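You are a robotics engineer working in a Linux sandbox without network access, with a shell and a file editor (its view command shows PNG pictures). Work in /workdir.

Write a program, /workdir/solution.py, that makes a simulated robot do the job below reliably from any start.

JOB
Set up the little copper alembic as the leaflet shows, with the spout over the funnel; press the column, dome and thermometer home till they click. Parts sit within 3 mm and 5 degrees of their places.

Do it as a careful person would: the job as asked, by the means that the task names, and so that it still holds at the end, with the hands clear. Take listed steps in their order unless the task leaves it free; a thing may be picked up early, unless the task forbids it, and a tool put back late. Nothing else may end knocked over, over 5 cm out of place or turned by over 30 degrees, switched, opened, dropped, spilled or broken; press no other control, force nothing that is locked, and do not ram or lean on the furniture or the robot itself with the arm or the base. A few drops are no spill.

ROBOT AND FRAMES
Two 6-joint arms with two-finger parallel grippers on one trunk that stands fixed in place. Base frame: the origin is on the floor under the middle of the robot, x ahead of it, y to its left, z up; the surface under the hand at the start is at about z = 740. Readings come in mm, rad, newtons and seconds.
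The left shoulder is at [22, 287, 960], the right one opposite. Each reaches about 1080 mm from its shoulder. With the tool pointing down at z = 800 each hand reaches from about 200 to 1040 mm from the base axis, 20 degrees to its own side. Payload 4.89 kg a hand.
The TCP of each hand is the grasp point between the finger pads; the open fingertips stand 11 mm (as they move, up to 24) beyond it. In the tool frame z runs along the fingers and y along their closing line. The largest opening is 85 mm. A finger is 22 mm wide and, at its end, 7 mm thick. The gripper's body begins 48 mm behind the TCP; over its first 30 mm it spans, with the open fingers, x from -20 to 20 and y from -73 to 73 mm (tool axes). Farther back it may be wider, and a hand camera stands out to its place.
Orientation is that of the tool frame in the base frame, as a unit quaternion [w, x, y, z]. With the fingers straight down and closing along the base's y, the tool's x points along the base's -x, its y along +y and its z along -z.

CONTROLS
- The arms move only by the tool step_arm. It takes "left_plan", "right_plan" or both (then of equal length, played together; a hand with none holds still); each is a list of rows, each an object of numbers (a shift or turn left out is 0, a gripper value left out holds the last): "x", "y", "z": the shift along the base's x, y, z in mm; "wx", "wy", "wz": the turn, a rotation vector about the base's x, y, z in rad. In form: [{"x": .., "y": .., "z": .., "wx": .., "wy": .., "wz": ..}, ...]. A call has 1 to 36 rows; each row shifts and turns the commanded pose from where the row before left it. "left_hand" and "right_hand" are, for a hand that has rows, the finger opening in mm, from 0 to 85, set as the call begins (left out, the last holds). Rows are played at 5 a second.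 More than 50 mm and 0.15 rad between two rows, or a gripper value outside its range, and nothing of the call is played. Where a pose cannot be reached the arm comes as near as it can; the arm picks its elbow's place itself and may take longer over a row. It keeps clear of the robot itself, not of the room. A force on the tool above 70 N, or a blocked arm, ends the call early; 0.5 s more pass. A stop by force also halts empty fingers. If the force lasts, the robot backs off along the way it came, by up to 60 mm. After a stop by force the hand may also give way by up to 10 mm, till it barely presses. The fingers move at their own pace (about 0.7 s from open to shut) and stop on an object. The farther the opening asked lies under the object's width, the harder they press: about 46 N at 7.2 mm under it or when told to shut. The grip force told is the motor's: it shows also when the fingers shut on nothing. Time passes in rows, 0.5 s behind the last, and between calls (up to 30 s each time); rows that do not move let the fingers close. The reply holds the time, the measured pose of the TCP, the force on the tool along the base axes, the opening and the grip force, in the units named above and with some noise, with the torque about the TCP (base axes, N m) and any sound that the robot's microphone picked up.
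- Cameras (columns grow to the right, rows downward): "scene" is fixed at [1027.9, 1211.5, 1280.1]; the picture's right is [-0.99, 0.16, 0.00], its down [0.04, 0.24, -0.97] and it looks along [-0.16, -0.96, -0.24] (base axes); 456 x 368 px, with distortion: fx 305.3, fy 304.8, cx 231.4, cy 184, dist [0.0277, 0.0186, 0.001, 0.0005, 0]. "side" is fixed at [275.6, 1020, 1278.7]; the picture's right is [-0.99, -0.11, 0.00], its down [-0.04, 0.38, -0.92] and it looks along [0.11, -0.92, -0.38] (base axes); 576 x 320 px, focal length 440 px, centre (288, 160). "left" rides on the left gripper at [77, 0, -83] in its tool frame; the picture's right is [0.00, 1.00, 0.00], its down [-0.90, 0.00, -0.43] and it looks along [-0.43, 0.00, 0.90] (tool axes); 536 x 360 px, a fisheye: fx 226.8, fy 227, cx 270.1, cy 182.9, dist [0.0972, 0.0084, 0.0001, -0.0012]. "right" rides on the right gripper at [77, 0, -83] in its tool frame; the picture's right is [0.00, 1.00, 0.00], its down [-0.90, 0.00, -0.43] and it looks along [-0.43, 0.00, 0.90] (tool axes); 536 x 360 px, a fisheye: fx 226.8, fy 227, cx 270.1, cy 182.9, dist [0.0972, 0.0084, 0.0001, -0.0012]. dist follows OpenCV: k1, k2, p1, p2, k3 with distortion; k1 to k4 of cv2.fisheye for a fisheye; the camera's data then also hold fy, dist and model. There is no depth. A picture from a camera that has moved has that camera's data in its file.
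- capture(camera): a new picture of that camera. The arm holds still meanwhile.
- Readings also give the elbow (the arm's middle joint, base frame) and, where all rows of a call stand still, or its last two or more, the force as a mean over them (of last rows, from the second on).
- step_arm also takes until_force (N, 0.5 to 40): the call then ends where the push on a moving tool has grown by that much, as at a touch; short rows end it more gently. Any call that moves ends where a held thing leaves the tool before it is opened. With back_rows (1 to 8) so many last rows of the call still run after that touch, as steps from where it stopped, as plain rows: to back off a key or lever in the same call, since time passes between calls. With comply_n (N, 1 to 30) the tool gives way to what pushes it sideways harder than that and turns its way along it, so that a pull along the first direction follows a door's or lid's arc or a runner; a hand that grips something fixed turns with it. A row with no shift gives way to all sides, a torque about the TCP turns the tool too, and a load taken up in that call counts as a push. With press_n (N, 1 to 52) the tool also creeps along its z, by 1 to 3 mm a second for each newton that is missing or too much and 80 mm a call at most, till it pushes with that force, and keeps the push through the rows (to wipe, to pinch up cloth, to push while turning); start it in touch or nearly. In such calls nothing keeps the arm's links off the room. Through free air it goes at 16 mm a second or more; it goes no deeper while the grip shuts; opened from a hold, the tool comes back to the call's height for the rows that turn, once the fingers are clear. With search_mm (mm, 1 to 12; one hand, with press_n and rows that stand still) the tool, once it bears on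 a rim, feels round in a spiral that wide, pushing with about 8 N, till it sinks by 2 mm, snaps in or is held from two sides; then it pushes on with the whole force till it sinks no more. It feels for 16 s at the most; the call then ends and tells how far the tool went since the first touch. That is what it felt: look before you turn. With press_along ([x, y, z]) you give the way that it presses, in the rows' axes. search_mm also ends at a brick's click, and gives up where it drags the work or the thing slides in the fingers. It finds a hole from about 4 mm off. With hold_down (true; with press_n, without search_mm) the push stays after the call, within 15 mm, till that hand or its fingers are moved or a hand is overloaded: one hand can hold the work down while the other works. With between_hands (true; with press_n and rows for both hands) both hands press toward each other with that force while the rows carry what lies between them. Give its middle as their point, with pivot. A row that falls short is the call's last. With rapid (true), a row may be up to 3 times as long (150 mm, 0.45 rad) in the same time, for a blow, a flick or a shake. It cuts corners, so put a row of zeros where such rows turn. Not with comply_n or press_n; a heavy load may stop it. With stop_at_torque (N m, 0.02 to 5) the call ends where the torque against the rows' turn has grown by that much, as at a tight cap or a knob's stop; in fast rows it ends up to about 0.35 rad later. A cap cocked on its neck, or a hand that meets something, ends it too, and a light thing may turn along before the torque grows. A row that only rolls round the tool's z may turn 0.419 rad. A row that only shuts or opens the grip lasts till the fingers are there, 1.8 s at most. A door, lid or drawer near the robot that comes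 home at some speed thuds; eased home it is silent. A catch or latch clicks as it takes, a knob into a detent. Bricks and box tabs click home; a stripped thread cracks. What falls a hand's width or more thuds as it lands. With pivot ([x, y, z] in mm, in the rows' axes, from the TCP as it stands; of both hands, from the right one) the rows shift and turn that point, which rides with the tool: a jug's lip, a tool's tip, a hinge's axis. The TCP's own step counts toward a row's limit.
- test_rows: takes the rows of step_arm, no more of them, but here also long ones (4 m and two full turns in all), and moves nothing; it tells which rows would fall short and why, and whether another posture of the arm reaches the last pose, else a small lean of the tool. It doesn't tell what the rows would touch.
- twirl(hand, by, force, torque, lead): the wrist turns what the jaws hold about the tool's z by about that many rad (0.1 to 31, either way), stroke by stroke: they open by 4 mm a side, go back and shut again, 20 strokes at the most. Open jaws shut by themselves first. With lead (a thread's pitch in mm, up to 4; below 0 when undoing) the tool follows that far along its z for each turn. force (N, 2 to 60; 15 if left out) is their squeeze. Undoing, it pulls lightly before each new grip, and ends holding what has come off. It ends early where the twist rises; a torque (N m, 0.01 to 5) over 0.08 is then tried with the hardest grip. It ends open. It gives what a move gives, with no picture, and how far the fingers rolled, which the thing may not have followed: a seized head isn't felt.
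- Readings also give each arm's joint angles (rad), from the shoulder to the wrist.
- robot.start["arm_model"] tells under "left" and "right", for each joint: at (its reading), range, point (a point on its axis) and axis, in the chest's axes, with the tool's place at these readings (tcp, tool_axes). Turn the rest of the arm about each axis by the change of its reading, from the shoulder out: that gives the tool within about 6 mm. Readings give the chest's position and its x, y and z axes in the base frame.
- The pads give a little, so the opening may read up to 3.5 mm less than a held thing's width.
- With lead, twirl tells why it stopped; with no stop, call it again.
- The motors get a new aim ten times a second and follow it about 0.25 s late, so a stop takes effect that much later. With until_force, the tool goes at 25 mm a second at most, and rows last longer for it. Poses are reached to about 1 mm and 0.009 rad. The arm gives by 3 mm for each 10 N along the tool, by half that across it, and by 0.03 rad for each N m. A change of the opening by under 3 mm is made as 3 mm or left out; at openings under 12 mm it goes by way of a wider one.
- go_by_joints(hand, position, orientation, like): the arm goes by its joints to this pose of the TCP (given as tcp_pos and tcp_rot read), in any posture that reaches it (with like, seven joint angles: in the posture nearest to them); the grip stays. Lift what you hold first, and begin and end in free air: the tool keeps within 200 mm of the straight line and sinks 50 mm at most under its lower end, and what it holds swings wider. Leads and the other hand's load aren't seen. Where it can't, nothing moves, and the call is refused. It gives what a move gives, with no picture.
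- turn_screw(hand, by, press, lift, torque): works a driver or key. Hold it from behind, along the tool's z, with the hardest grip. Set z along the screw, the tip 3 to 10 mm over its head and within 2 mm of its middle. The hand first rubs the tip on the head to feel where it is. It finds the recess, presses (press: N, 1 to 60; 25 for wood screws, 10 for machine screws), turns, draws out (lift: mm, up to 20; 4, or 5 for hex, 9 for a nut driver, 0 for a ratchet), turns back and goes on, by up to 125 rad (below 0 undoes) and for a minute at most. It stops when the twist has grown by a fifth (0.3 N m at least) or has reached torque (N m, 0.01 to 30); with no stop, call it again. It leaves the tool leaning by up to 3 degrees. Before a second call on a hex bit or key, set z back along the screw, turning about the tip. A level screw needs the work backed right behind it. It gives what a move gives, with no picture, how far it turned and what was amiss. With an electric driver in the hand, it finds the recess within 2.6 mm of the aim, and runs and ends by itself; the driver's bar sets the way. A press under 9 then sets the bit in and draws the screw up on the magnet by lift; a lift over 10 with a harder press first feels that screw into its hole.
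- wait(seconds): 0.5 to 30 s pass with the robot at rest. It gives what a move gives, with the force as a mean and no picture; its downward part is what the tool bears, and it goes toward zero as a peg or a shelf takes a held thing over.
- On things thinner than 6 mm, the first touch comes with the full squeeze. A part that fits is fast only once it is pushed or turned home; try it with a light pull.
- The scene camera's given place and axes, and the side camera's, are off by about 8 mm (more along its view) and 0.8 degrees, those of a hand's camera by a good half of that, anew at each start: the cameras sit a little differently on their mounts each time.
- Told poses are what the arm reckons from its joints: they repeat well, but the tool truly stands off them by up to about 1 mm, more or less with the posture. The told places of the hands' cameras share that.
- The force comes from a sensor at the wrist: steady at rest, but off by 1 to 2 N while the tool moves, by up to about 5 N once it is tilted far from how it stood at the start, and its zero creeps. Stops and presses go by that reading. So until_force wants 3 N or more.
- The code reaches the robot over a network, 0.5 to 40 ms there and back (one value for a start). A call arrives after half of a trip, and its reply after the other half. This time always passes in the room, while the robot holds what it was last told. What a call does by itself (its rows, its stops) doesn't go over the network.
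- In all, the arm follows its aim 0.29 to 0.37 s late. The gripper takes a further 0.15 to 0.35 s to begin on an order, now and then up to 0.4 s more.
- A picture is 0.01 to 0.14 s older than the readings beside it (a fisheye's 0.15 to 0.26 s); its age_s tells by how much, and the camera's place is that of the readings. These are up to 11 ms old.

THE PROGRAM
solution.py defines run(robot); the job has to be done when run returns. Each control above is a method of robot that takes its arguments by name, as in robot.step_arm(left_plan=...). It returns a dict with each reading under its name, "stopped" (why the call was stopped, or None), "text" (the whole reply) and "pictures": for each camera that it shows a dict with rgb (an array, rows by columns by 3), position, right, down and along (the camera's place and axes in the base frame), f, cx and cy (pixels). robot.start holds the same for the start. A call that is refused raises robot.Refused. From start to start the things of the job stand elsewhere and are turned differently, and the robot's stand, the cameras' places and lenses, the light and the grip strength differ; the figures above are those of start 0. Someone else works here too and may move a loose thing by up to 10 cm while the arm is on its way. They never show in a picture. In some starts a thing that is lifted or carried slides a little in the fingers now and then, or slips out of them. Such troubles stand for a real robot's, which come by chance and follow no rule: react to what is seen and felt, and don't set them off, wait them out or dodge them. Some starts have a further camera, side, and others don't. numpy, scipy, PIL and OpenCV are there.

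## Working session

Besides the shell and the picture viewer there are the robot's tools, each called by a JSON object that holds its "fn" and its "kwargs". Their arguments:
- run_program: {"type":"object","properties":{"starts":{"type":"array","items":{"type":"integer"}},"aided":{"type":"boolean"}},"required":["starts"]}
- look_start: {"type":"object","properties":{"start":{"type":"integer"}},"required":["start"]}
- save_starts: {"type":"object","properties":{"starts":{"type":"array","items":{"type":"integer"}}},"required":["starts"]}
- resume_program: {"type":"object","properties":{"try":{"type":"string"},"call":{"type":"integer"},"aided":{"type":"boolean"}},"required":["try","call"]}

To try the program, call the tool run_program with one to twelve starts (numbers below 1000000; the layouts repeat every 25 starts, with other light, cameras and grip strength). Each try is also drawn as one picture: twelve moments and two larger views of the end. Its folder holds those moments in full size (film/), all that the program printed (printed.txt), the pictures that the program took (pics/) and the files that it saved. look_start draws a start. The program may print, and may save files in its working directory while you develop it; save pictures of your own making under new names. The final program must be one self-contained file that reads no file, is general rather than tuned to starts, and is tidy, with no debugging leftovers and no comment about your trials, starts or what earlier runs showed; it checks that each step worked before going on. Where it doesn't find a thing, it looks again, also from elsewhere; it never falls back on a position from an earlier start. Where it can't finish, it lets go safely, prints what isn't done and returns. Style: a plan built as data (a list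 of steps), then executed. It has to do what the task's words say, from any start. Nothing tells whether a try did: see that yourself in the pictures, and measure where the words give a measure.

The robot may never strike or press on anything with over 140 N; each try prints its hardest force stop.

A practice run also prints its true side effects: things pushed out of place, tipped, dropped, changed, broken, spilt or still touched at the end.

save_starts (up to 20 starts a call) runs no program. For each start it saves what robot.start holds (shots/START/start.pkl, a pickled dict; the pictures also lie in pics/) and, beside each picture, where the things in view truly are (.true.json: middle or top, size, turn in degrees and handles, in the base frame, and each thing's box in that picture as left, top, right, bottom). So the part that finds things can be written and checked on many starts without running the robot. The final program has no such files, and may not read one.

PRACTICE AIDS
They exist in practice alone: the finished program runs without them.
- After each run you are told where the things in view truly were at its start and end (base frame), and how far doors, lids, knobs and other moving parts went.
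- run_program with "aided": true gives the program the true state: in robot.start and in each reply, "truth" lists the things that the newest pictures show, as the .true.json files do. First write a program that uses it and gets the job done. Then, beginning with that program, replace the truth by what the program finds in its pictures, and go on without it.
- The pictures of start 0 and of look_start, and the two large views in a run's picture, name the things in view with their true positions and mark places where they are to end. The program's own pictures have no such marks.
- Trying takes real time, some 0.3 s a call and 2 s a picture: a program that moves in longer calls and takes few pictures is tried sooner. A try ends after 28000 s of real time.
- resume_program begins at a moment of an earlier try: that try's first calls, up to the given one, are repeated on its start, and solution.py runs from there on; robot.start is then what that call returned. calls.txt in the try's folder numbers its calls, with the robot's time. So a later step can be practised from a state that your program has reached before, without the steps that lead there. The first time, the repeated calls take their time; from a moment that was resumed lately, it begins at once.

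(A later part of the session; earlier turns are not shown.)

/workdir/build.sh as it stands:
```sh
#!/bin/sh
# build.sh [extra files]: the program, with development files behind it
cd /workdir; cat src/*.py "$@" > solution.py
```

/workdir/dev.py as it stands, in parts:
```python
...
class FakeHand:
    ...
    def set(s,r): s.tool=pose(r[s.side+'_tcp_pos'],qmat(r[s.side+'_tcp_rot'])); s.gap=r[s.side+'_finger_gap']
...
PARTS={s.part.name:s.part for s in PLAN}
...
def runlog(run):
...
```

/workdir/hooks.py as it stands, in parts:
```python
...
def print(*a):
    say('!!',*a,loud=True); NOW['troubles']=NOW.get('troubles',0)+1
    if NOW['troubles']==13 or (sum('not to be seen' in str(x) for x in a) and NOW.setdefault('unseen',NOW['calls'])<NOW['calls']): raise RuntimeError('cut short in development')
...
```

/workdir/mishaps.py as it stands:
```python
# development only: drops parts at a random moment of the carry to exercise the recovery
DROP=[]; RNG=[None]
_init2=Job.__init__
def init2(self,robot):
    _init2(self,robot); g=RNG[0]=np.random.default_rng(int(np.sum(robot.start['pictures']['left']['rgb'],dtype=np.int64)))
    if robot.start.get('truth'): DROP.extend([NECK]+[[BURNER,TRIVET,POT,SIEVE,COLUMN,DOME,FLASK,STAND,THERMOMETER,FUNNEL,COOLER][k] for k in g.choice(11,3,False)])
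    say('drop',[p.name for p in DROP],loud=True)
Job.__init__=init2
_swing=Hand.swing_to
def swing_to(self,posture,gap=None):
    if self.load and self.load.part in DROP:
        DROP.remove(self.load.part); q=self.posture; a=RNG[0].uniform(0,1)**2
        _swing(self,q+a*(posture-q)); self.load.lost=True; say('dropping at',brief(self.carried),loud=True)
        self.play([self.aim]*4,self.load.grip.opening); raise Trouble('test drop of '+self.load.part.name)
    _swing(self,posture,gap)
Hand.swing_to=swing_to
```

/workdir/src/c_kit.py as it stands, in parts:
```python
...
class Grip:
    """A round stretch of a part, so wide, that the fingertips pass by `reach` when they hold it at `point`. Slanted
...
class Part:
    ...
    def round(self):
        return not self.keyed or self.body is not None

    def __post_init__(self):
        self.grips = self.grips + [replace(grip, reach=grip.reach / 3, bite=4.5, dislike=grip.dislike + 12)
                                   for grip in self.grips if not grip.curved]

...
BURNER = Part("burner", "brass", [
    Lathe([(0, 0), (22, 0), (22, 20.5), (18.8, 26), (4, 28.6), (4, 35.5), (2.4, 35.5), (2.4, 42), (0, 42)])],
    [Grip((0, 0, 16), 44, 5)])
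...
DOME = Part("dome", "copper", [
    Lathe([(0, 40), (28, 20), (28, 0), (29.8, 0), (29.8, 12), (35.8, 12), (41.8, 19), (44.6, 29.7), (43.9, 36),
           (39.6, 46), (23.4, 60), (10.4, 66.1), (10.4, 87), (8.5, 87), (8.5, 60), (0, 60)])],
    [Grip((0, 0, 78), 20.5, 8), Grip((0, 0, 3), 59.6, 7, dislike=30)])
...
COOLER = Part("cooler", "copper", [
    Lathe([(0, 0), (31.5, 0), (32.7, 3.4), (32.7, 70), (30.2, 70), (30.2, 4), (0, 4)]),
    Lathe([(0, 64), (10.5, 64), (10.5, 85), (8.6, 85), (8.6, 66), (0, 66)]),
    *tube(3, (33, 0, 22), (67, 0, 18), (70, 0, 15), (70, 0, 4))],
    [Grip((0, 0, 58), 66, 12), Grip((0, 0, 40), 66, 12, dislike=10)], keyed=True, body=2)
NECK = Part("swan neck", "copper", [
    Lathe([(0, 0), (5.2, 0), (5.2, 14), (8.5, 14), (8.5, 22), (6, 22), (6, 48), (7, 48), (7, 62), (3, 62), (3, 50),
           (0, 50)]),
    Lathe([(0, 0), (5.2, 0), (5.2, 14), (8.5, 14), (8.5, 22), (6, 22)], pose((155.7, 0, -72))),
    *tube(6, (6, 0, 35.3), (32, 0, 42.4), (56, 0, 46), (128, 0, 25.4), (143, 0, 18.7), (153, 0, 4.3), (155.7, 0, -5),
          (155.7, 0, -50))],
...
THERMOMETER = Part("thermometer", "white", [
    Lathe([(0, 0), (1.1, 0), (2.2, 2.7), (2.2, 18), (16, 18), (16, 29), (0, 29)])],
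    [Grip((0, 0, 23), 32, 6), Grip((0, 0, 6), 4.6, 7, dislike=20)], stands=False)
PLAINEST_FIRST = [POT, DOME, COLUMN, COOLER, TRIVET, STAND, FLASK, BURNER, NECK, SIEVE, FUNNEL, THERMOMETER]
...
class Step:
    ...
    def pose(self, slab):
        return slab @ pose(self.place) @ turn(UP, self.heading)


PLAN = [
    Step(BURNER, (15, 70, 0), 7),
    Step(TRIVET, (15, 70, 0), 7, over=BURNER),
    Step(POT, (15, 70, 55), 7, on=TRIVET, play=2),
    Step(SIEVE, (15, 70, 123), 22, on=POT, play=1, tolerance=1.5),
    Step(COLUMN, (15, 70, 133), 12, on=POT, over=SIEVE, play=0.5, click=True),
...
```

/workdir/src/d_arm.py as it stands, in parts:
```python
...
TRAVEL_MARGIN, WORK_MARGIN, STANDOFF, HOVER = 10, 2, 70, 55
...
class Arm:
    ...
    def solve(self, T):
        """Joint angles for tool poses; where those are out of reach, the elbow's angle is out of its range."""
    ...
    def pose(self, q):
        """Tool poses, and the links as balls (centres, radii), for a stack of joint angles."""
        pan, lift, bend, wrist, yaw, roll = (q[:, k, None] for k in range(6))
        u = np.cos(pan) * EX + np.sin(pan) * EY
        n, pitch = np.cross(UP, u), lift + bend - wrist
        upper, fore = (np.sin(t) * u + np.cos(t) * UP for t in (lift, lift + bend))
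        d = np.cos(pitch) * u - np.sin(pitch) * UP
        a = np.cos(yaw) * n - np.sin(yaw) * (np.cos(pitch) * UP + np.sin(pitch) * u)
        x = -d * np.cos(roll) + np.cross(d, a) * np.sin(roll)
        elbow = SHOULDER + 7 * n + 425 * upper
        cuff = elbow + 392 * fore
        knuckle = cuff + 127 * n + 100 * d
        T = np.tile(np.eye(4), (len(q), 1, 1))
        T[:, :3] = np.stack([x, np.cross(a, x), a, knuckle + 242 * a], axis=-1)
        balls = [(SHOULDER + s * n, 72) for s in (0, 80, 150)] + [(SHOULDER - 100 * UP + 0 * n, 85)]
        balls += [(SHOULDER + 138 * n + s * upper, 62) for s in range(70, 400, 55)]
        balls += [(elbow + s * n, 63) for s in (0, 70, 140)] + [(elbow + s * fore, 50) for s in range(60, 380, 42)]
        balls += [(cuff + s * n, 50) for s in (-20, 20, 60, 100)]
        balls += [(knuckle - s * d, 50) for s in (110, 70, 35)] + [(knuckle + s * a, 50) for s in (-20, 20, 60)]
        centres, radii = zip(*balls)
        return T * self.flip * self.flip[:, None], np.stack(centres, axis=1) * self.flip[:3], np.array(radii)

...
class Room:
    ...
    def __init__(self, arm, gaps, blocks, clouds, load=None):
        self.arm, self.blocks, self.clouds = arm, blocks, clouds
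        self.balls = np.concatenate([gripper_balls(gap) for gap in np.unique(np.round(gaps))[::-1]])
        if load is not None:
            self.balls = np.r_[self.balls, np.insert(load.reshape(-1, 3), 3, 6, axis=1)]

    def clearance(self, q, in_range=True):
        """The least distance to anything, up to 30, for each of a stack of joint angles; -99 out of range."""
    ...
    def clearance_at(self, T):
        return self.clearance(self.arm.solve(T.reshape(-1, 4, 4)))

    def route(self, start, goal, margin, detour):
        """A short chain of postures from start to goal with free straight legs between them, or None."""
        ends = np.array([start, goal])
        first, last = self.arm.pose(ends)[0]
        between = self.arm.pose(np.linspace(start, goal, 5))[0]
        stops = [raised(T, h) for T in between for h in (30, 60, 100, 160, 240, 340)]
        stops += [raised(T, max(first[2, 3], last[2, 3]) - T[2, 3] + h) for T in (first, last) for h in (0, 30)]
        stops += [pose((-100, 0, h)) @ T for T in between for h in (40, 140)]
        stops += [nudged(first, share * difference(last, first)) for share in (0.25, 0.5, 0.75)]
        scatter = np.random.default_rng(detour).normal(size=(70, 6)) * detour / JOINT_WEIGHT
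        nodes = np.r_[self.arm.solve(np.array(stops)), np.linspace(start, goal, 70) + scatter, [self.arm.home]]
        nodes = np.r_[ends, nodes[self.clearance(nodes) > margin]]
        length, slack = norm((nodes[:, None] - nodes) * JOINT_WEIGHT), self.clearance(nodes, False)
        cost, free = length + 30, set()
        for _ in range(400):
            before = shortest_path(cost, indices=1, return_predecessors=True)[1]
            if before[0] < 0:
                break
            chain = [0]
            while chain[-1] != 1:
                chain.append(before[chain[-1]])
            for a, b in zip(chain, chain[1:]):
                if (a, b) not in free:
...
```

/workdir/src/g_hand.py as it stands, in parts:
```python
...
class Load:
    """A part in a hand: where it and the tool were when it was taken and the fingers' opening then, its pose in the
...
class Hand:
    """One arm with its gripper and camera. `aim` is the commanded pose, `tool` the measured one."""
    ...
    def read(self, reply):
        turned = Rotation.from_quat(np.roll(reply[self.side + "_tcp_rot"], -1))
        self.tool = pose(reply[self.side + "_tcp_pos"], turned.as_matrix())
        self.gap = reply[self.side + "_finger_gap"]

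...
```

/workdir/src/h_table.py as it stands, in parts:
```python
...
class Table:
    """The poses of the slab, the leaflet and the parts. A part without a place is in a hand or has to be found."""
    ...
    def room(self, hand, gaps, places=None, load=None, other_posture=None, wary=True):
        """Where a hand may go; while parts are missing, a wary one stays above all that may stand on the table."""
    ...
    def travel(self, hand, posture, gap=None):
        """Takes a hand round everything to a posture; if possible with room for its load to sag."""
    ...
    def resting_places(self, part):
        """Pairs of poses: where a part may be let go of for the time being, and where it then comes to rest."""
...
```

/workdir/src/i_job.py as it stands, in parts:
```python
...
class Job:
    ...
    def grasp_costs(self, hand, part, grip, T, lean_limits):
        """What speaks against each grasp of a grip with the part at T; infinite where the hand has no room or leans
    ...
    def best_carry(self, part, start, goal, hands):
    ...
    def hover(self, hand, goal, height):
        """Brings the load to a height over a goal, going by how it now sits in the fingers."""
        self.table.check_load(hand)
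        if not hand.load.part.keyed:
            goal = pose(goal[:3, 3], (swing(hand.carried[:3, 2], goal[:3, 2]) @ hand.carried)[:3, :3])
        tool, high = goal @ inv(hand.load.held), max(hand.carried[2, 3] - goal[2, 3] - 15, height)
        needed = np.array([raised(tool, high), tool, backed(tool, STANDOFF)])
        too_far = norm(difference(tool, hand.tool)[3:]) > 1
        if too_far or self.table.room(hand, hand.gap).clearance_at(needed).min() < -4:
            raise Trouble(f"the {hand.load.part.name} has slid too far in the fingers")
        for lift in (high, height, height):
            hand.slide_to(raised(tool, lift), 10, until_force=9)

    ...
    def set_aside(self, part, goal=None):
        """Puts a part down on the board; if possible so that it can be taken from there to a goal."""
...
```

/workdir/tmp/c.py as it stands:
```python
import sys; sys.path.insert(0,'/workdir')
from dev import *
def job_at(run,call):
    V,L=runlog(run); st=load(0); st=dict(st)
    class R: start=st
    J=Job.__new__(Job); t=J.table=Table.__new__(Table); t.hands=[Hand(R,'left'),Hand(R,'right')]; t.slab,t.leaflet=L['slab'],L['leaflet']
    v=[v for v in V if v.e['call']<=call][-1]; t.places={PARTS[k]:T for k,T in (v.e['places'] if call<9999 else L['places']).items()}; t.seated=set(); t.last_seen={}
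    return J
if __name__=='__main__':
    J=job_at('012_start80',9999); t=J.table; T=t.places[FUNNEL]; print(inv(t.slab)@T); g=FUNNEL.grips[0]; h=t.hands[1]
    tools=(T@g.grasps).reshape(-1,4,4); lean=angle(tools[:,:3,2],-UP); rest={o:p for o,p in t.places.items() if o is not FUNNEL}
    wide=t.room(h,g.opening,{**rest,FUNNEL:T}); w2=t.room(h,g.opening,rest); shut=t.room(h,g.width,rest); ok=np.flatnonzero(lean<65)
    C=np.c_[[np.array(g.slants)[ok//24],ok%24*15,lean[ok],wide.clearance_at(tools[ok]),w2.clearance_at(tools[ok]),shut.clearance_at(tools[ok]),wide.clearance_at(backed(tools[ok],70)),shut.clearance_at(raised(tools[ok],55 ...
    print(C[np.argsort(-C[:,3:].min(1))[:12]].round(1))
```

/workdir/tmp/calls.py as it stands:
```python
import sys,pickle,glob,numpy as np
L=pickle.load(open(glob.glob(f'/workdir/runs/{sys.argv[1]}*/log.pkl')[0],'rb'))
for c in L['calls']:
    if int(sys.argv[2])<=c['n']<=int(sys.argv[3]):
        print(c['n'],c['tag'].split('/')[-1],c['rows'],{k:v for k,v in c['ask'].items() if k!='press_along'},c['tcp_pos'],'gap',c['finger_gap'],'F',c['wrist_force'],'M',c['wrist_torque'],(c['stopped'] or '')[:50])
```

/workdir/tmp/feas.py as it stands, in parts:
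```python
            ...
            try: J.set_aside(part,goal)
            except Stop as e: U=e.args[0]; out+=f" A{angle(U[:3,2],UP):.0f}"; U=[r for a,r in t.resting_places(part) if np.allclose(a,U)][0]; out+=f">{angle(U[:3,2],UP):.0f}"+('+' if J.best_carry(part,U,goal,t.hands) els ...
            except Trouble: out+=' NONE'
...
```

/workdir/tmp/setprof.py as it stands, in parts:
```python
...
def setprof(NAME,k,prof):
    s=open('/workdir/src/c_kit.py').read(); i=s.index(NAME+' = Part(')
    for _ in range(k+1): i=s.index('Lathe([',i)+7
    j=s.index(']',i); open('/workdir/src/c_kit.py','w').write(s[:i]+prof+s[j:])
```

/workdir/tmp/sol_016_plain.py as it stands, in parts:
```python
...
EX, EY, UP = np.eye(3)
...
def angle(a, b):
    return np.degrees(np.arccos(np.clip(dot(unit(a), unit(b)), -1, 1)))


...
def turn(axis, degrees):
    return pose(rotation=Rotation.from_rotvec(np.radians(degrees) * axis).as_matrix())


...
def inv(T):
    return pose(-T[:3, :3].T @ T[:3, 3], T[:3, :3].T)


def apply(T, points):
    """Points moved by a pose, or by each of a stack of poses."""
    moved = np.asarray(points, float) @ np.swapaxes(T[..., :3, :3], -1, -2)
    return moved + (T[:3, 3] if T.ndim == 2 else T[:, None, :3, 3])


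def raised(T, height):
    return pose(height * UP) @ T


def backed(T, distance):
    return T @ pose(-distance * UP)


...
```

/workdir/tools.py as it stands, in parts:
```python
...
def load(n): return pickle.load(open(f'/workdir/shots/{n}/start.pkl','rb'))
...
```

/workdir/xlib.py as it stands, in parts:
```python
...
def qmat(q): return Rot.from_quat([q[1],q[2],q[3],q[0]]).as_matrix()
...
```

```bash
cd /workdir; python tmp/calls.py 020_start322 700 708 | cut -c1-200;  python tmp/calls.py 020_start322 762 765 | cut -c1-200; cat > tmp/d2.py <<'E'
import sys; sys.path.insert(0,'/workdir/tmp')
from c import *
J=job_at('020_start322',762); t=J.table; h=t.hands[0]; L=runlog('020_start322')[1]
for n in (704,734,763,764,776):
    c=[c for c in L['calls'] if c['n']==n][0]; T=pose(c['tcp_pos'],qmat(c['tcp_rot'])); q=h.arm.solve(T)
    _,links,r=h.arm.pose(q[None]); best=[]
    for p,U in t.places.items():
        d=cKDTree(apply(U,p.skin)).query(links[0])[0]-r; best.append((round(d.min(),1),p.name,int(d.argmin())))
    print(n,q,sorted(best)[:3],t.room(h,28).clearance(q[None]))
print(links[0][13:27].round(),r[13:27])
print({p.name:apply(U,p.middle).round() for p,U in t.places.items() if p in(DOME,NECK,COOLER)})
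E
python tmp/d2.py
```

```text
700 fetch:thermometer 23 {'left_hand': 28.6} [428.4, -216.4, 841.5] gap 28.3 F [0.9, -1.5, -0.2] M [0.12, 0.06, 0.08] 
701 fetch:thermometer 23 {'left_hand': 28.6} [409.1, -205.4, 837.3] gap 28.3 F [0.0, -2.9, -0.5] M [0.23, -0.09, 0.26] 
703 fetch:thermometer 6 {} [424.8, -214.1, 819.7] gap 28.3 F [0.4, -2.9, 0.2] M [0.22, 0.02, 0.22] 
704 fetch:thermometer 16 {'until_force': 7} [452.3, -230.0, 788.1] gap 28.3 F [0.5, -3.0, -0.6] M [0.23, -0.05, 0.26] 
706 fetch:thermometer 6 {'left_hand': 0.0} [452.2, -230.0, 788.1] gap 0.0 F [0.2, -3.5, -0.8] M [0.28, -0.07, 0.3] 
707 fetch:thermometer 6 {'left_hand': 28.6} [452.3, -230.0, 788.1] gap 28.9 F [0.3, -3.3, -0.4] M [0.27, -0.03, 0.28] 
708 get_clear 13 {} [408.9, -205.3, 837.1] gap 28.9 F [0.4, -3.0, -1.0] M [0.23, -0.08, 0.24] 
763 fetch:thermometer 6 {} [438.4, -206.9, 819.7] gap 28.9 F [0.7, -1.6, 0.3] M [0.11, 0.05, 0.09] 
764 fetch:thermometer 16 {'until_force': 7} [455.5, -223.5, 804.3] gap 28.9 F [0.4, -2.0, 0.3] M [0.14, 0.05, 0.14] stopped in row 12 (left hand): the arm was blocked
765 get_clear 13 {} [419.4, -188.2, 853.7] gap 28.9 F [1.2, -2.9, 0.2] M [0.22, 0.09, 0.15] 
704 [0.94 0.88 1.73 3.35 1.87 0.31] [(np.float64(48.1), 'funnel', 21), (np.float64(59.6), 'cooler', 21), (np.float64(67.0), 'flask', 21)] [8.91]
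734 [0.94 0.89 1.72 3.35 1.87 0.3 ] [(np.float64(44.7), 'funnel', 21), (np.float64(56.4), 'cooler', 21), (np.float64(63.6), 'flask', 21)] [6.82]
763 [0.86 0.77 1.88 3.45 1.63 0.06] [(np.float64(72.4), 'pot', 21), (np.float64(80.7), 'column', 21), (np.float64(83.9), 'dome', 21)] [28.6]
764 [0.86 0.83 1.8  3.43 1.64 0.05] [(np.float64(59.3), 'funnel', 21), (np.float64(60.3), 'pot', 21), (np.float64(68.0), 'cooler', 21)] [16.84]
776 [0.86 0.83 1.8  3.43 1.63 0.06] [(np.float64(58.9), 'pot', 21), (np.float64(59.3), 'funnel', 21), (np.float64(68.1), 'cooler', 21)] [16.45]
[[ 279.  155. 1193.]
 [ 292.  140. 1157.]
 [ 305.  125. 1120.]
 [ 319.  109. 1083.]
 [ 332.   94. 1046.]
 [ 345.   79. 1009.]
 [ 358.   63.  973.]
 [ 372.   48.  936.]
 [ 399.   47.  903.]
 [ 368.   21.  903.]
 [ 338.   -5.  903.]
 [ 308.  -31.  903.]
 [ 283.  -44.  896.]
 [ 301.  -65.  924.]] [50 50 50 50 50 50 50 50 50 50 50 50 50 50]
{'dome': array([540., 119., 988.]), 'cooler': array([556., -35., 914.]), 'swan neck': array([ 547.,   43., 1013.])}
```

```bash
cd /workdir; f(){ awk -F'[[ ]' -v a=$2 -v b=$3 '$2>=a && $2<=b' runs/$1/log.txt | grep -v "measure cooler\|measure dome\|forget\|gone" | sed -E 's/ cpu[0-9]+//' | cut -c1-175; }; f 020_start323 45 85; echo; f 020_start320 326 445 | grep -v "measure"
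```

```text
[46 158s] slab [475.  49. 772.] 0.71 [array([ 3. ,  5.7, -8.1,  0.5,  0.1,  0.7]), array([ 4.6,  1.3,  1.8, -0.5,  0.5,  0.1])]
[46 158s]  search pot [ 62.2 339.8 -22.3] tilt 0.1 hd 0.3 70 [70, 70, 70, 70] ([537.0, 390.0, 795.0], 0)
[46 158s]  search dome [-160.1  206.7  -22.1] tilt 0.3 hd -0.0 69 [69, 69, 69, 69] ([315.0, 257.0, 793.0], 0)
[46 158s]  search column [-32.9 220.5 -22.6] tilt 0.4 hd 0.2 68 [68, 68, 68, 68] ([442.0, 271.0, 776.0], 0)
[46 158s]  search cooler [  65.2 -406.7  -23.8] tilt 15.4 hd -119.8 61 [61, 61, 61, 60] ([522.0, -377.0, 787.0], 15)
[46 158s]  search trivet [-75.1 368.7 -22.5] tilt 0.1 hd 0.1 66 [66, 66, 66, 66] ([400.0, 419.0, 781.0], 0)
[46 158s]  search stand [163.4  44.1 -31.7] tilt 0.3 hd 0.1 65 [65, 65, 65, 65] ([638.0, 94.0, 793.0], 0)
[46 158s]  search flask [ -92.7 -201.8  -21.6] tilt 0.5 hd 0.0 67 [67, 67, 67, 67] ([382.0, -152.0, 781.0], 0)
[46 158s]  search burner [113.9 213.1 -21. ] tilt 30.7 hd -0.0 70 [70, 70, 70, 69] ([599.0, 263.0, 769.0], 31)
[46 158s]  search swan neck [-169.6    0.4   53.9] tilt 0.8 hd -90.3 67 [62, 62] ([305.0, -28.0, 819.0], 0)
[46 158s]  search sieve [-169.6  110.   -21.5] tilt 1.0 hd 0.1 70 [70, 69, 69, 69] ([305.0, 160.0, 769.0], 0)
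[46 158s]  search funnel [ -76.7 -271.1  -22.5] tilt 1.8 hd 0.0 58 [58, 57, 57, 57] ([398.0, -222.0, 768.0], 0)
[46 158s]  search thermometer [-158.3 -343.1  -21.5] tilt 2.8 hd 0.1 59 [59, 59, 59, 59] ([317.0, -295.0, 764.0], 0)
[46 158s]  carry burner left grip 0 10.4 lean 19.0 15.0
[51 203s]  measure burner [114.1 213.4 -20.5] tilt 30.5 hd 2.1 [66, 69] like 69 ([599.0, 263.0, 769.0], 31)
[51 203s]  carry burner left grip 0 10.4 lean 19.0 15.0
[53 208s]  measure burner [114.1 213.6 -20.6] tilt 29.9 hd 0.9 [64, 69, 70] like 70 ([599.0, 263.0, 769.0], 31)
[58 217s]   load 1 [-0.9  0.3  1.2  0.1  0.1 -0. ] gap 43.2
[61 229s]  fetched burner for [15. 70.  0.] tilt 0.0 hd 0.0
[62 229s]   load 1 [-0.9  0.3  1.1  0.2 -0.3 -0.1] gap 43.2
[62 229s] !! While setting the burner: the burner has slid too far in the fingers
[63 229s]    TRUTH moved spirit burner [491.0, 120.0, 847.0] [491.0, 120.0, 877.0] 1
[64 232s]    TRUTH moved spirit burner [491.0, 120.0, 877.0] [551.0, 186.0, 852.0] 16
[65 237s]    TRUTH moved spirit burner [551.0, 186.0, 852.0] [600.0, 263.0, 823.0] 31
[66 241s]   load 1 [-1.   0.3  1.2  0.1 -0.1 -0. ] gap 43.2
[67 241s]    TRUTH moved spirit burner [600.0, 263.0, 823.0] [600.0, 263.0, 808.0] 31
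[68 243s]    TRUTH moved spirit burner [600.0, 263.0, 808.0] [599.0, 264.0, 795.0] 31
[70 247s]    TRUTH moved spirit burner [599.0, 264.0, 795.0] [599.0, 263.0, 777.0] 31
[71 251s]    TRUTH moved spirit burner [599.0, 263.0, 777.0] [600.0, 264.0, 769.0] 31
[71 254s]   touch True [114.6 213.3 -20.8] tilt 30.0 hd 1.9 [0.2, -0.5, -0.1]
[72 256s]   press 7 [114.7 213.2 -20.8] tilt 30.0 hd 1.9 [-1.6, -0.3, 5.3] 43.2
[76 266s]  carry burner left grip 0 10.3 lean 19.0 15.0
[80 278s]  measure burner [114.5 213.3 -21.3] tilt 28.8 hd 1.4 [71, 66] like 70 ([600.0, 263.0, 769.0], 30)
[80 278s]  carry burner left grip 0 10.1 lean 18.0 15.0
[82 284s]  measure burner [114.6 213.6 -21.2] tilt 28.5 hd 0.5 [70, 66, 69] like 70 ([600.0, 263.0, 769.0], 30)

[332 998s]   load 1 [-0.9  0.   0.3  0.4 -0.6 -0.1] gap 43.3
[334 1008s] !! While setting the flask: the flask slipped out of the fingers
[335 1008s]    TRUTH moved little flask [727.0, -232.0, 772.0] [709.0, -234.0, 762.0] 90
[349 1052s]  search flask [ 137.1 -253.6   -9.6] tilt 89.6 hd -63.9 76 [76, 76, 76, 76] ([709.0, -234.0, 762.0], 90)
[363 1110s]  carry flask left grip 2 37.4 lean 15.0 45.0
[370 1126s]   load 1 [-0.  -0.   0.3 -0.  -1.   0. ] gap 43.7
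[373 1140s]  fetched flask for [-48.  360.   -6.6] tilt 45.0 hd -0.0
[374 1140s]   load 1 [-1.1 -0.1  1.1 -0.  -0.9  0. ] gap 43.7
[379 1152s]   touch True [-48.2 360.1  -8.1] tilt 45.1 hd 159.1 [0.5, -1.2, 0.8]
[380 1155s]   press 7 [-48.2 360.1  -8.2] tilt 45.0 hd 159.1 [0.2, -1.5, 6.5] 43.7
[397 1208s]  search flask [-61.6 357.6  -0.4] tilt 89.8 hd -161.9 73 [73, 73, 73, 73] ([483.0, 411.0, 772.0], 90)
[397 1208s]  carry flask left grip 2 52.6 lean 41.0 60.0
[401 1223s]  carry flask left grip 0 38.2 lean 32.0 60.0
[409 1242s]   load 1 [ 0.6 -0.1 -0.5  0.2 -0.6  0.3] gap 44.1
[411 1259s] !! While setting the flask: the flask slipped out of the fingers
[412 1259s]    TRUTH moved little flask [523.0, 289.0, 772.0] [513.0, 230.0, 772.0] 90
[428 1308s]  search flask [-32.2 175.9  -1.4] tilt 89.3 hd 163.1 68 [68, 68, 68, 68] ([513.0, 230.0, 772.0], 90)
[434 1331s]  carry flask left grip 1 47.1 lean 46.0 45.0
[440 1348s]  carry flask left grip 2 47.3 lean 33.0 60.0
```

```bash
cd /workdir; python tmp/calls.py 020_start320 331 335 | cut -c1-190; python tmp/calls.py 020_start320 406 412 | cut -c1-190; cat > tmp/d3.py <<'E'
import sys; sys.path.insert(0,'/workdir/tmp')
from c import *
J=job_at('020_start323',62); t=J.table; h=t.hands[0]; L=runlog('020_start323')[1]
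c=[c for c in L['calls'] if c['n']==61][0]; T=pose(c['tcp_pos'],qmat(c['tcp_rot']))
N=np.array([raised(T,-15),raised(T,-55),backed(raised(T,-55),70)]); print(h.arm.solve(N),t.room(h,43).clearance(h.arm.solve(N)),t.room(h,43).clearance(h.arm.solve(N),False))
J=job_at('020_start319',9999); t=J.table; t.places[BURNER]=pose((968,-47,762))@turn(UP,-138)@turn(EY,90)@pose(-BURNER.middle)
print(J.best_carry(BURNER,t.places[BURNER],PLAN[0].pose(t.slab),t.hands), [np.isfinite(J.grasp_costs(h,BURNER,g,t.places[BURNER],np.full(24,68))[0]).sum() for h in t.hands for g in BURNER.grips])
E
python tmp/d3.py
```

```text
331 fetch:flask 6 {'right_hand': 29.5} [490.5, -377.4, 781.0] gap 43.3 F [0.8, -1.0, 1.9] M [0.17, 0.11, 0.01] 
333 fetch:flask 12 {} [491.2, -377.5, 835.3] gap 42.8 F [0.4, -0.9, 0.3] M [0.18, 0.1, 0.0] 
334 fetch:flask 22 {} [632.7, -185.1, 1046.2] gap 30.0 F [1.7, -0.5, 0.5] M [0.11, 0.27, 0.09] stopped in row 18 (right hand): the held thing lef
335 get_clear 6 {'right_hand': 67.5} [632.7, -184.8, 1046.3] gap 68.0 F [1.8, -1.2, 0.1] M [0.19, 0.24, 0.14] 
406 fetch:flask 16 {'until_force': 7} [481.1, 413.9, 783.2] gap 67.2 F [0.1, 0.0, 0.0] M [-0.04, 0.07, 0.01] 
408 fetch:flask 6 {'left_hand': 29.5} [481.1, 414.0, 783.4] gap 44.1 F [-0.1, 0.0, 0.6] M [-0.03, 0.06, 0.02] 
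410 fetch:flask 12 {} [482.0, 413.8, 838.3] gap 44.1 F [-0.1, -0.4, -1.4] M [-0.01, -0.01, 0.03] 
411 fetch:flask 34 {} [544.5, 382.1, 873.9] gap 29.2 F [0.1, 0.5, -1.0] M [-0.17, 0.01, -0.03] stopped in row 10 (left hand): the held thing left
412 get_clear 6 {'left_hand': 67.5} [544.4, 382.3, 874.0] gap 67.2 F [0.2, 0.5, -0.7] M [-0.14, 0.04, -0.04] 
[[0.37 0.42 1.82 1.99 1.61 3.  ]
 [0.37 0.48 1.86 2.08 1.61 3.  ]
 [0.38 0.42 1.74 1.9  1.61 3.  ]] [-68.91 -80.7  -99.  ] [-68.91 -80.7  -41.26]
None [np.int64(0), np.int64(0), np.int64(0), np.int64(0)]
```

```bash
cd /workdir; cat > tmp/high.py <<'E'
import pickle,glob,numpy as np,sys
for f in sorted(glob.glob(f'/workdir/runs/{sys.argv[1]}*/log.pkl')):
    C=pickle.load(open(f,'rb'))['calls']; out=[]
    for i,c in enumerate(C):
        if c['rows']==6 and 'fetch' in c['tag'].split('/')[-1] and any(a.endswith('_hand') for a in c['ask']) and c['gripper_force']>10:
            j=i+1
            while j<len(C) and C[j]['tag']==c['tag']: j+=1
            z=[k['tcp_pos'][2] for k in C[i+1:j]]
            if len(z)>2: out.append(f"{c['tag'].split(':')[-1][:4]}+{max(z)-max(z[0],z[-1]):.0f}/{C[j-1]['clock']-c['clock']:.0f}s")
    print(f.split('/')[-2],' '.join(out))
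E
python tmp/high.py '02'; python tmp/high.py 018
```

```text
020_start316 burn+0/7s triv+20/15s siev+0/10s colu+0/13s dome+0/12s flas+0/8s funn+0/7s funn+0/12s cool+0/13s swan+0/8s swan+92/46s swan+0/9s ther+0/14s
020_start317 triv+52/12s pot+0/9s siev+0/10s colu+0/14s dome+0/12s stan+0/9s stan+0/14s funn+0/8s cool+0/41s swan+0/15s swan+0/12s ther+0/12s
020_start319 burn+0/8s
020_start320 triv+53/12s pot+0/10s siev+0/9s colu+0/10s colu+0/12s dome+0/14s flas+0/14s flas+104/33s swan+0/17s
020_start322 triv+0/8s triv+24/11s siev+0/9s siev+0/10s colu+0/13s dome+0/12s flas+82/15s stan+70/19s cool+0/10s swan+0/16s swan+0/20s swan+0/26s swan+0/21s ther+0/10s
020_start323 burn+0/13s burn+0/13s triv+21/11s pot+0/11s pot+0/12s siev+0/10s colu+0/14s dome+0/12s stan+0/9s stan+6/10s cool+0/11s cool+0/12s swan+0/14s ther+0/16s
018_start256 siev+0/9s colu+0/10s dome+0/10s ther+0/14s
018_start266 triv+20/15s triv+34/18s pot+0/11s siev+0/10s colu+0/16s dome+0/10s funn+0/13s cool+0/10s ther+0/14s
018_start267 triv+52/13s siev+0/10s colu+0/10s dome+0/10s cool+0/22s ther+0/12s
018_start269 triv+22/16s siev+0/9s colu+0/10s dome+0/10s funn+0/11s cool+0/15s ther+0/10s
018_start270 triv+52/13s siev+25/10s colu+0/11s dome+0/11s flas+203/15s cool+0/10s ther+0/11s
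018_start272 triv+23/11s siev+0/10s colu+0/11s dome+0/11s flas+83/13s stan+28/18s cool+0/10s ther+0/17s
```

```bash
cd /workdir; python - <<'E'
def sub(f,a,b):
    s=open(f).read(); assert s.count(a)==1,(f,a,s.count(a)); open(f,'w').write(s.replace(a,b))
sub('src/d_arm.py','''        self.arm, self.blocks, self.clouds = arm, blocks, clouds
''','''        self.arm, self.blocks, self.clouds, self.loaded = arm, blocks, clouds, load is not None
''')
sub('src/d_arm.py','''        if load is not None:
''','''        if self.loaded:
''')
sub('src/d_arm.py','''        """A short chain of postures from start to goal with free straight legs between them, or None."""''','''        """A short chain of postures from start to goal with free straight legs, low if loaded; or None."""''')
sub('src/d_arm.py','''        cost, free = length + 30, set()
''','''        climb = self.loaded * np.maximum(self.arm.pose(nodes)[0][:, 2, 3] - max(first[2, 3], last[2, 3]), 0)
        cost, free = length + 30 + climb + climb[:, None], set()
''')
sub('src/d_arm.py','''        balls += [(elbow + s * n, 63) for s in (0, 70, 140)] + [(elbow + s * fore, 50) for s in range(60, 380, 42)]
        balls += [(cuff + s * n, 50) for s in (-20, 20, 60, 100)]
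''','''        balls += [(elbow + s * n, 63) for s in (0, 70, 140)] + [(elbow + s * fore, 58) for s in range(60, 380, 42)]
        balls += [(cuff, 68)] + [(cuff + s * n, 50) for s in (60, 100)]
''')
sub('src/i_job.py','''        needed = np.array([raised(tool, high), tool, backed(tool, STANDOFF)])
''','''        needed = hand.arm.solve(np.array([raised(tool, high), tool, backed(tool, STANDOFF)]))
''')
sub('src/i_job.py','.clearance_at(needed).min() < -4','.clearance(needed, in_range=False).min() < -4')
sub('src/c_kit.py','Grip((0, 0, 6), 4.6, 7, dislike=20)]','Grip((0, 0, 1.5), 4.6, 6, dislike=20)]')
sub('src/c_kit.py','for grip in self.grips if not grip.curved]','for grip in self.grips if not grip.curved and grip.width > 10]')
E
cat > tmp/d4.py <<'E'
"d4.py RUN...: first carry of each part: cost, and how high the route goes"
import sys; sys.path.insert(0,'/workdir/tmp')
from c import *
for run in sys.argv[1:]:
    V,L=runlog(run); out=[]; J=job_at(run,60); t=J.table
    for step in PLAN:
        part=step.part; v=[v for v in V if v.tag.startswith('/do:'+part.name) and part.name in v.e['places'] and len(v.e['places'])==12]
        if not v: continue
        t.places={PARTS[k]:T for k,T in v[0].e['places'].items()}; T=t.places[part]
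        for h in t.hands: h.load=None; h.aim=h.tool=h.arm.pose(h.arm.home[None])[0][0]
        c=J.best_carry(part,T,step.pose(t.slab),t.hands)
        if not c: out.append(part.name[:4]+' NONE'); continue
        h=c.hand; del t.places[part]; h.aim=h.tool=raised(c.pick,HOVER); h.gap=c.grip.width; h.load=Load(part,c.grip,T,c.pick,h.gap,inv(c.pick)@T,np.zeros(6)); Z=[h.aim[2,3]]
        def swing_to(q,gap=None): h.aim=h.tool=h.arm.pose(q[None])[0][0]; Z.append(h.aim[2,3])
        h.swing_to=swing_to
        try: t.travel(h,h.arm.solve(raised(c.place,HOVER))); out.append(f'{part.name[:4]} {h.side[0]}{c.cost:.0f}+{max(Z)-max(Z[0],Z[-1]):.0f}')
        except Trouble as e: out.append(part.name[:4]+' NOWAY')
    print(run,' '.join(out),flush=True)
E
export OMP_NUM_THREADS=1 OPENBLAS_NUM_THREADS=1; (timeout 560 python tmp/d4.py 018_start270 018_start272 018_start267 018_start256 018_start266 018_start269 020_start323 019_start308 & timeout 560 python tmp/d4.py 017_start235 017_start240 017_start243 017_start246 019_start303 019_start307 019_start309 019_start313; wait)
```

```text
017_start235 burn l7+0 triv l3+0 pot l7+0 siev l4+0 colu r5+0 dome l2+0 flas r1+0 stan r7+0 funn r4+0 cool r9+0 swan l10+0 ther r8+0
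018_start270 burn l6+0 triv l3+42 pot l7+0 siev r4+0 colu l6+0 dome l2+0 flas r6+22 stan r7+0 funn r2+0 cool r5+0 swan l10+0 ther l2+0
017_start240 burn l5+0 triv l3+27 pot l7+0 siev r4+0 colu l5+0 dome l2+0 flas r1+0 stan r10+0 funn r4+0 cool l32+0 swan l10+0 ther r5+0
018_start272 burn l5+0 triv l2+17 pot l7+0 siev l4+0 colu l5+0 dome l2+0 flas l5+43 stan l20+11 funn r2+0 cool r4+0 swan l10+0 ther r4+0
017_start243 burn l6+0 triv l5+0 pot l8+0 siev r4+0 colu r5+0 dome l2+0 flas r1+0 stan r10+0 funn r2+0 cool r6+0 swan l10+0 ther r5+0
018_start267 burn l6+0 triv l4+10 pot l7+0 siev r4+0 colu l5+0 dome l2+0 flas r2+0 stan r7+0 funn r2+0 cool l7+0 swan l10+0 ther l8+0
017_start246 burn l6+0 triv l2+0 pot l6+0 siev r4+0 colu l5+0 dome l2+0 flas r2+0 stan r7+0 funn r1+0 cool r11+0 swan l10+0 ther l2+0
018_start256 burn l6+0 triv l3+0 pot l9+0 siev r3+0 colu r6+0 dome r2+0 flas r1+0 stan r7+0 funn r3+0 cool r4+0 swan r10+0 ther r14+0
019_start303 burn l6+0 triv l2+0 pot l7+0 siev l4+0 colu l5+0 dome l2+0 flas r3+12 stan r8+0 funn r3+0 cool l10+0 swan l10+0
018_start266 burn l6+0 triv l4+13 pot l7+0 siev r4+0 colu l19+0 dome l2+0 flas r1+0 stan r7+0 funn r4+0 cool l10+0 swan l10+0 ther r5+0
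018_start269 burn r6+0 triv l4+14 pot l7+0 siev r4+0 colu r5+0 dome l2+0 flas r5+0 stan r7+0 funn r3+0 cool r8+0 swan l10+0 ther r3+0
019_start307 burn l6+0 triv l5+0 pot l8+0 siev l4+0 colu l5+0 dome l2+0 flas l5+43 stan l7+0 funn r4+0 cool l12+0 swan l10+0 ther r4+0
020_start323 burn l10+0 triv l2+0 pot l7+0 siev l4+0 colu l5+0 dome l2+0 flas r1+0 stan l8+6 funn r1+0 cool l14+0 swan l10+0 ther r5+0
019_start309 burn l9+0 triv l2+0 pot l8+0 siev l4+0 colu l5+0 dome l2+0 flas r2+0 stan r8+0 funn r2+0 cool NONE swan l10+0 ther l2+0
019_start308 burn l6+0 triv l3+0 pot l7+0 siev r4+0 colu r5+0 dome r1+0 flas r2+0 stan l8+0 funn r4+0 cool r2+0 swan r10+0 ther r16+0
019_start313 burn r6+0 triv l2+0 pot l6+0 siev r4+0 colu r5+0 dome l2+0 flas r2+0 stan r8+0 funn r4+0 cool r9+0 swan l10+0 ther r3+0
```

```bash
cd /workdir; grep -n "cooler" runs/019_start309/log.txt | grep -v "measure\|gone\|forget\|search" | cut -c1-150 | head -5; cat > tmp/d5.py <<'E'
"d5.py k: all layouts with (layout % 2 == k): plan the whole job from the surveyed places"
import sys; sys.path.insert(0,'/workdir/tmp')
from c import *
runs={}
for f in sorted(glob.glob('/workdir/runs/01[2-9]*/log.pkl')+glob.glob('/workdir/runs/02*/log.pkl')):
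    runs.setdefault(int(f.split('start')[1].split('/')[0])%25,[]).insert(0,f)
class Stop(Exception): pass
for n in range(int(sys.argv[1]),25,2):
    P=None
    for f in runs.get(n,[]):
        L=pickle.load(open(f,'rb')); v=[v for v in L['views'] if len(v['places'])==12]
        if v: P=v[0]['places']; break
    if not P: print(n,'no log'); continue
    class R: start=load(0)
    J=Job.__new__(Job); t=J.table=Table.__new__(Table); t.hands=[Hand(R,'left'),Hand(R,'right')]; t.slab,t.leaflet=L['slab'],L['leaflet']; t.places={PARTS[k]:T for k,T in P.items()}; t.seated=set(); t.last_seen={}; out=[]; del L,v
    def fetch(hand,part,T): raise Stop(T)
    J.fetch=fetch
    for step in PLAN:
        part=step.part; goal=step.pose(t.slab); c=J.best_carry(part,t.places[part],goal,t.hands)
        if c: out.append(f'{part.name[:4]} {c.hand.side[0]}{c.cost:.0f}'*int(c.cost>12))
        else:
            try: J.set_aside(part,goal)
            except Stop as e: out.append(f'{part.name[:4]} ASIDE{angle(e.args[0][:3,2],UP):.0f}')
            except Trouble: out.append(part.name[:4]+' NONE')
        t.places[part]=goal
    print(n,' '.join(filter(None,out)),flush=True)
E
export OMP_NUM_THREADS=1 OPENBLAS_NUM_THREADS=1; (timeout 560 python tmp/d5.py 0 & timeout 560 python tmp/d5.py 1; wait) | sort -n | paste -sd';'
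```

```text
191:[446 1366s cpu284]  carry cooler right grip 0 22.2 lean 40.0 45.0
197:[456 1404s cpu295]  fetched cooler for [-69.9 340.  -22. ] tilt 0.0 hd -0.0
201:[465 1424s cpu296]  carry cooler left grip 0 3.0 lean 1.0 0.0
204:[481 1481s cpu300]  carry cooler left grip 0 3.0 lean 0.0 0.0
210:[491 1522s cpu312]  fetched cooler for [ 30.3 -85.  100. ] tilt 0.0 hd 180.0
0 ;1 cool r18;2 ;3 ;4 ;5 funn r39;6 ther r14;7 cool l12;8 ther r16;9 cool ASIDE0;10 ;11 stan r24;12 stan r20 cool r27;13 ;14 ;15 cool l32;16 ;17 ;18 ;19 ;20 ;21 ;22 stan l20;23 cool l14;24 stan l16
```

```bash
cd /workdir; sed -i 's/out+=f" A{angle(U\[:3,2\],UP):.0f}"/out+=f" A{angle(U[:3,2],UP):.0f}"/' tmp/feas.py; export OMP_NUM_THREADS=1 OPENBLAS_NUM_THREADS=1; (timeout 570 python tmp/feas.py 020_start322 ther,siev,funn & timeout 570 python tmp/feas.py 020_start322 burn,flas,stan,colu,triv; wait)
```

```text
burner 89  D1:45/45 A45>0+ A45>0+ D1:45/45 16s
sieve 125  A45>0+ A45>0+ A45>0+ A45>0+ 31s
burner 134  A45>0+ A45>0+ A45>0+ A45>0+ 43s
sieve 179  A90>126? A45>0+ A90>126? A90>126? 281s
funnel 60  D0:30/30 D0:15/45 D0:30/30 D0:13/60 2s
burner 179  A90>90+ A90>90+ A90>90+ A90>90+ 277s
trivet 88  D0:50/45 A90>87+ D0:58/30 D0:43/45 25s
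funnel 179  A90>60+ A90>60+ A90>60+ A90>60+ 137s
thermometer 50  D0:12/45 D0:20/30 D0:22/30 D0:20/30 2s
thermometer 89  A45>51+ D0:15/75 D0:21/75 D0:45/45 3s
trivet 179  A90>87+ A90>87+ A90>87+ A90>87+ 132s
column 59  D0:29/30 D0:29/30 D0:29/30 D0:29/30 5s
column 92  D0:23/75 D0:33/60 D0:18/75 D0:33/60 3s
```

```bash
cd /workdir; cat > tmp/d6.py <<'E'
import sys; sys.path.insert(0,'/workdir/tmp')
from c import *
class Stop(Exception): pass
J=job_at('020_start322',699); t=J.table; part=THERMOMETER
def fetch(hand,part,T): raise Stop(T)
J.fetch=fetch
for shift in ([0,0,0],[-100,60,0])[int(sys.argv[1]):][:1]:
    t.places[part]=pose(shift)@t.places[part]; t0=time.time()
    try: J.set_aside(part,PLAN[-1].pose(t.slab))
    except Stop as e:
        U=e.args[0]; c=J.best_carry(part,t.places[part],U,t.hands); R=[r for a,r in t.resting_places(part) if np.allclose(a,U)][0]
        print(c.hand.side,part.grips.index(c.grip),c.cost,angle(c.pick[:3,2],-UP),angle(c.place[:3,2],-UP),angle(U[:3,2],UP),angle(R[:3,2],UP),bool(J.best_carry(part,R,PLAN[-1].pose(t.slab),t.hands)),time.time()-t0)
    except Trouble as e: print(e)
E
export OMP_NUM_THREADS=1 OPENBLAS_NUM_THREADS=1; python tmp/d6.py 0 & python tmp/d6.py 1; wait
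```

```text
left 1 53.41210101939314 44.32651334217007 45.00000000011462 89.99999999999999 89.99999999999999 True 45.17855477333069
left 1 53.609366121685746 44.342656183289115 45.00000000011462 89.99999999999999 89.99999999999999 True 46.52887463569641
```

```bash
cd /workdir; ./build.sh hooks.py && timeout 500 python tmp/dry.py 012_start75 2>&1 | tail -3; ./build.sh hooks.py mishaps.py; python -c "import ast;ast.parse(open('/workdir/solution.py').read())"; awk 'length>120' src/*.py
```

```text
[449 886s cpu70] !! The alembic is set up.
[449 886s cpu70] end
```

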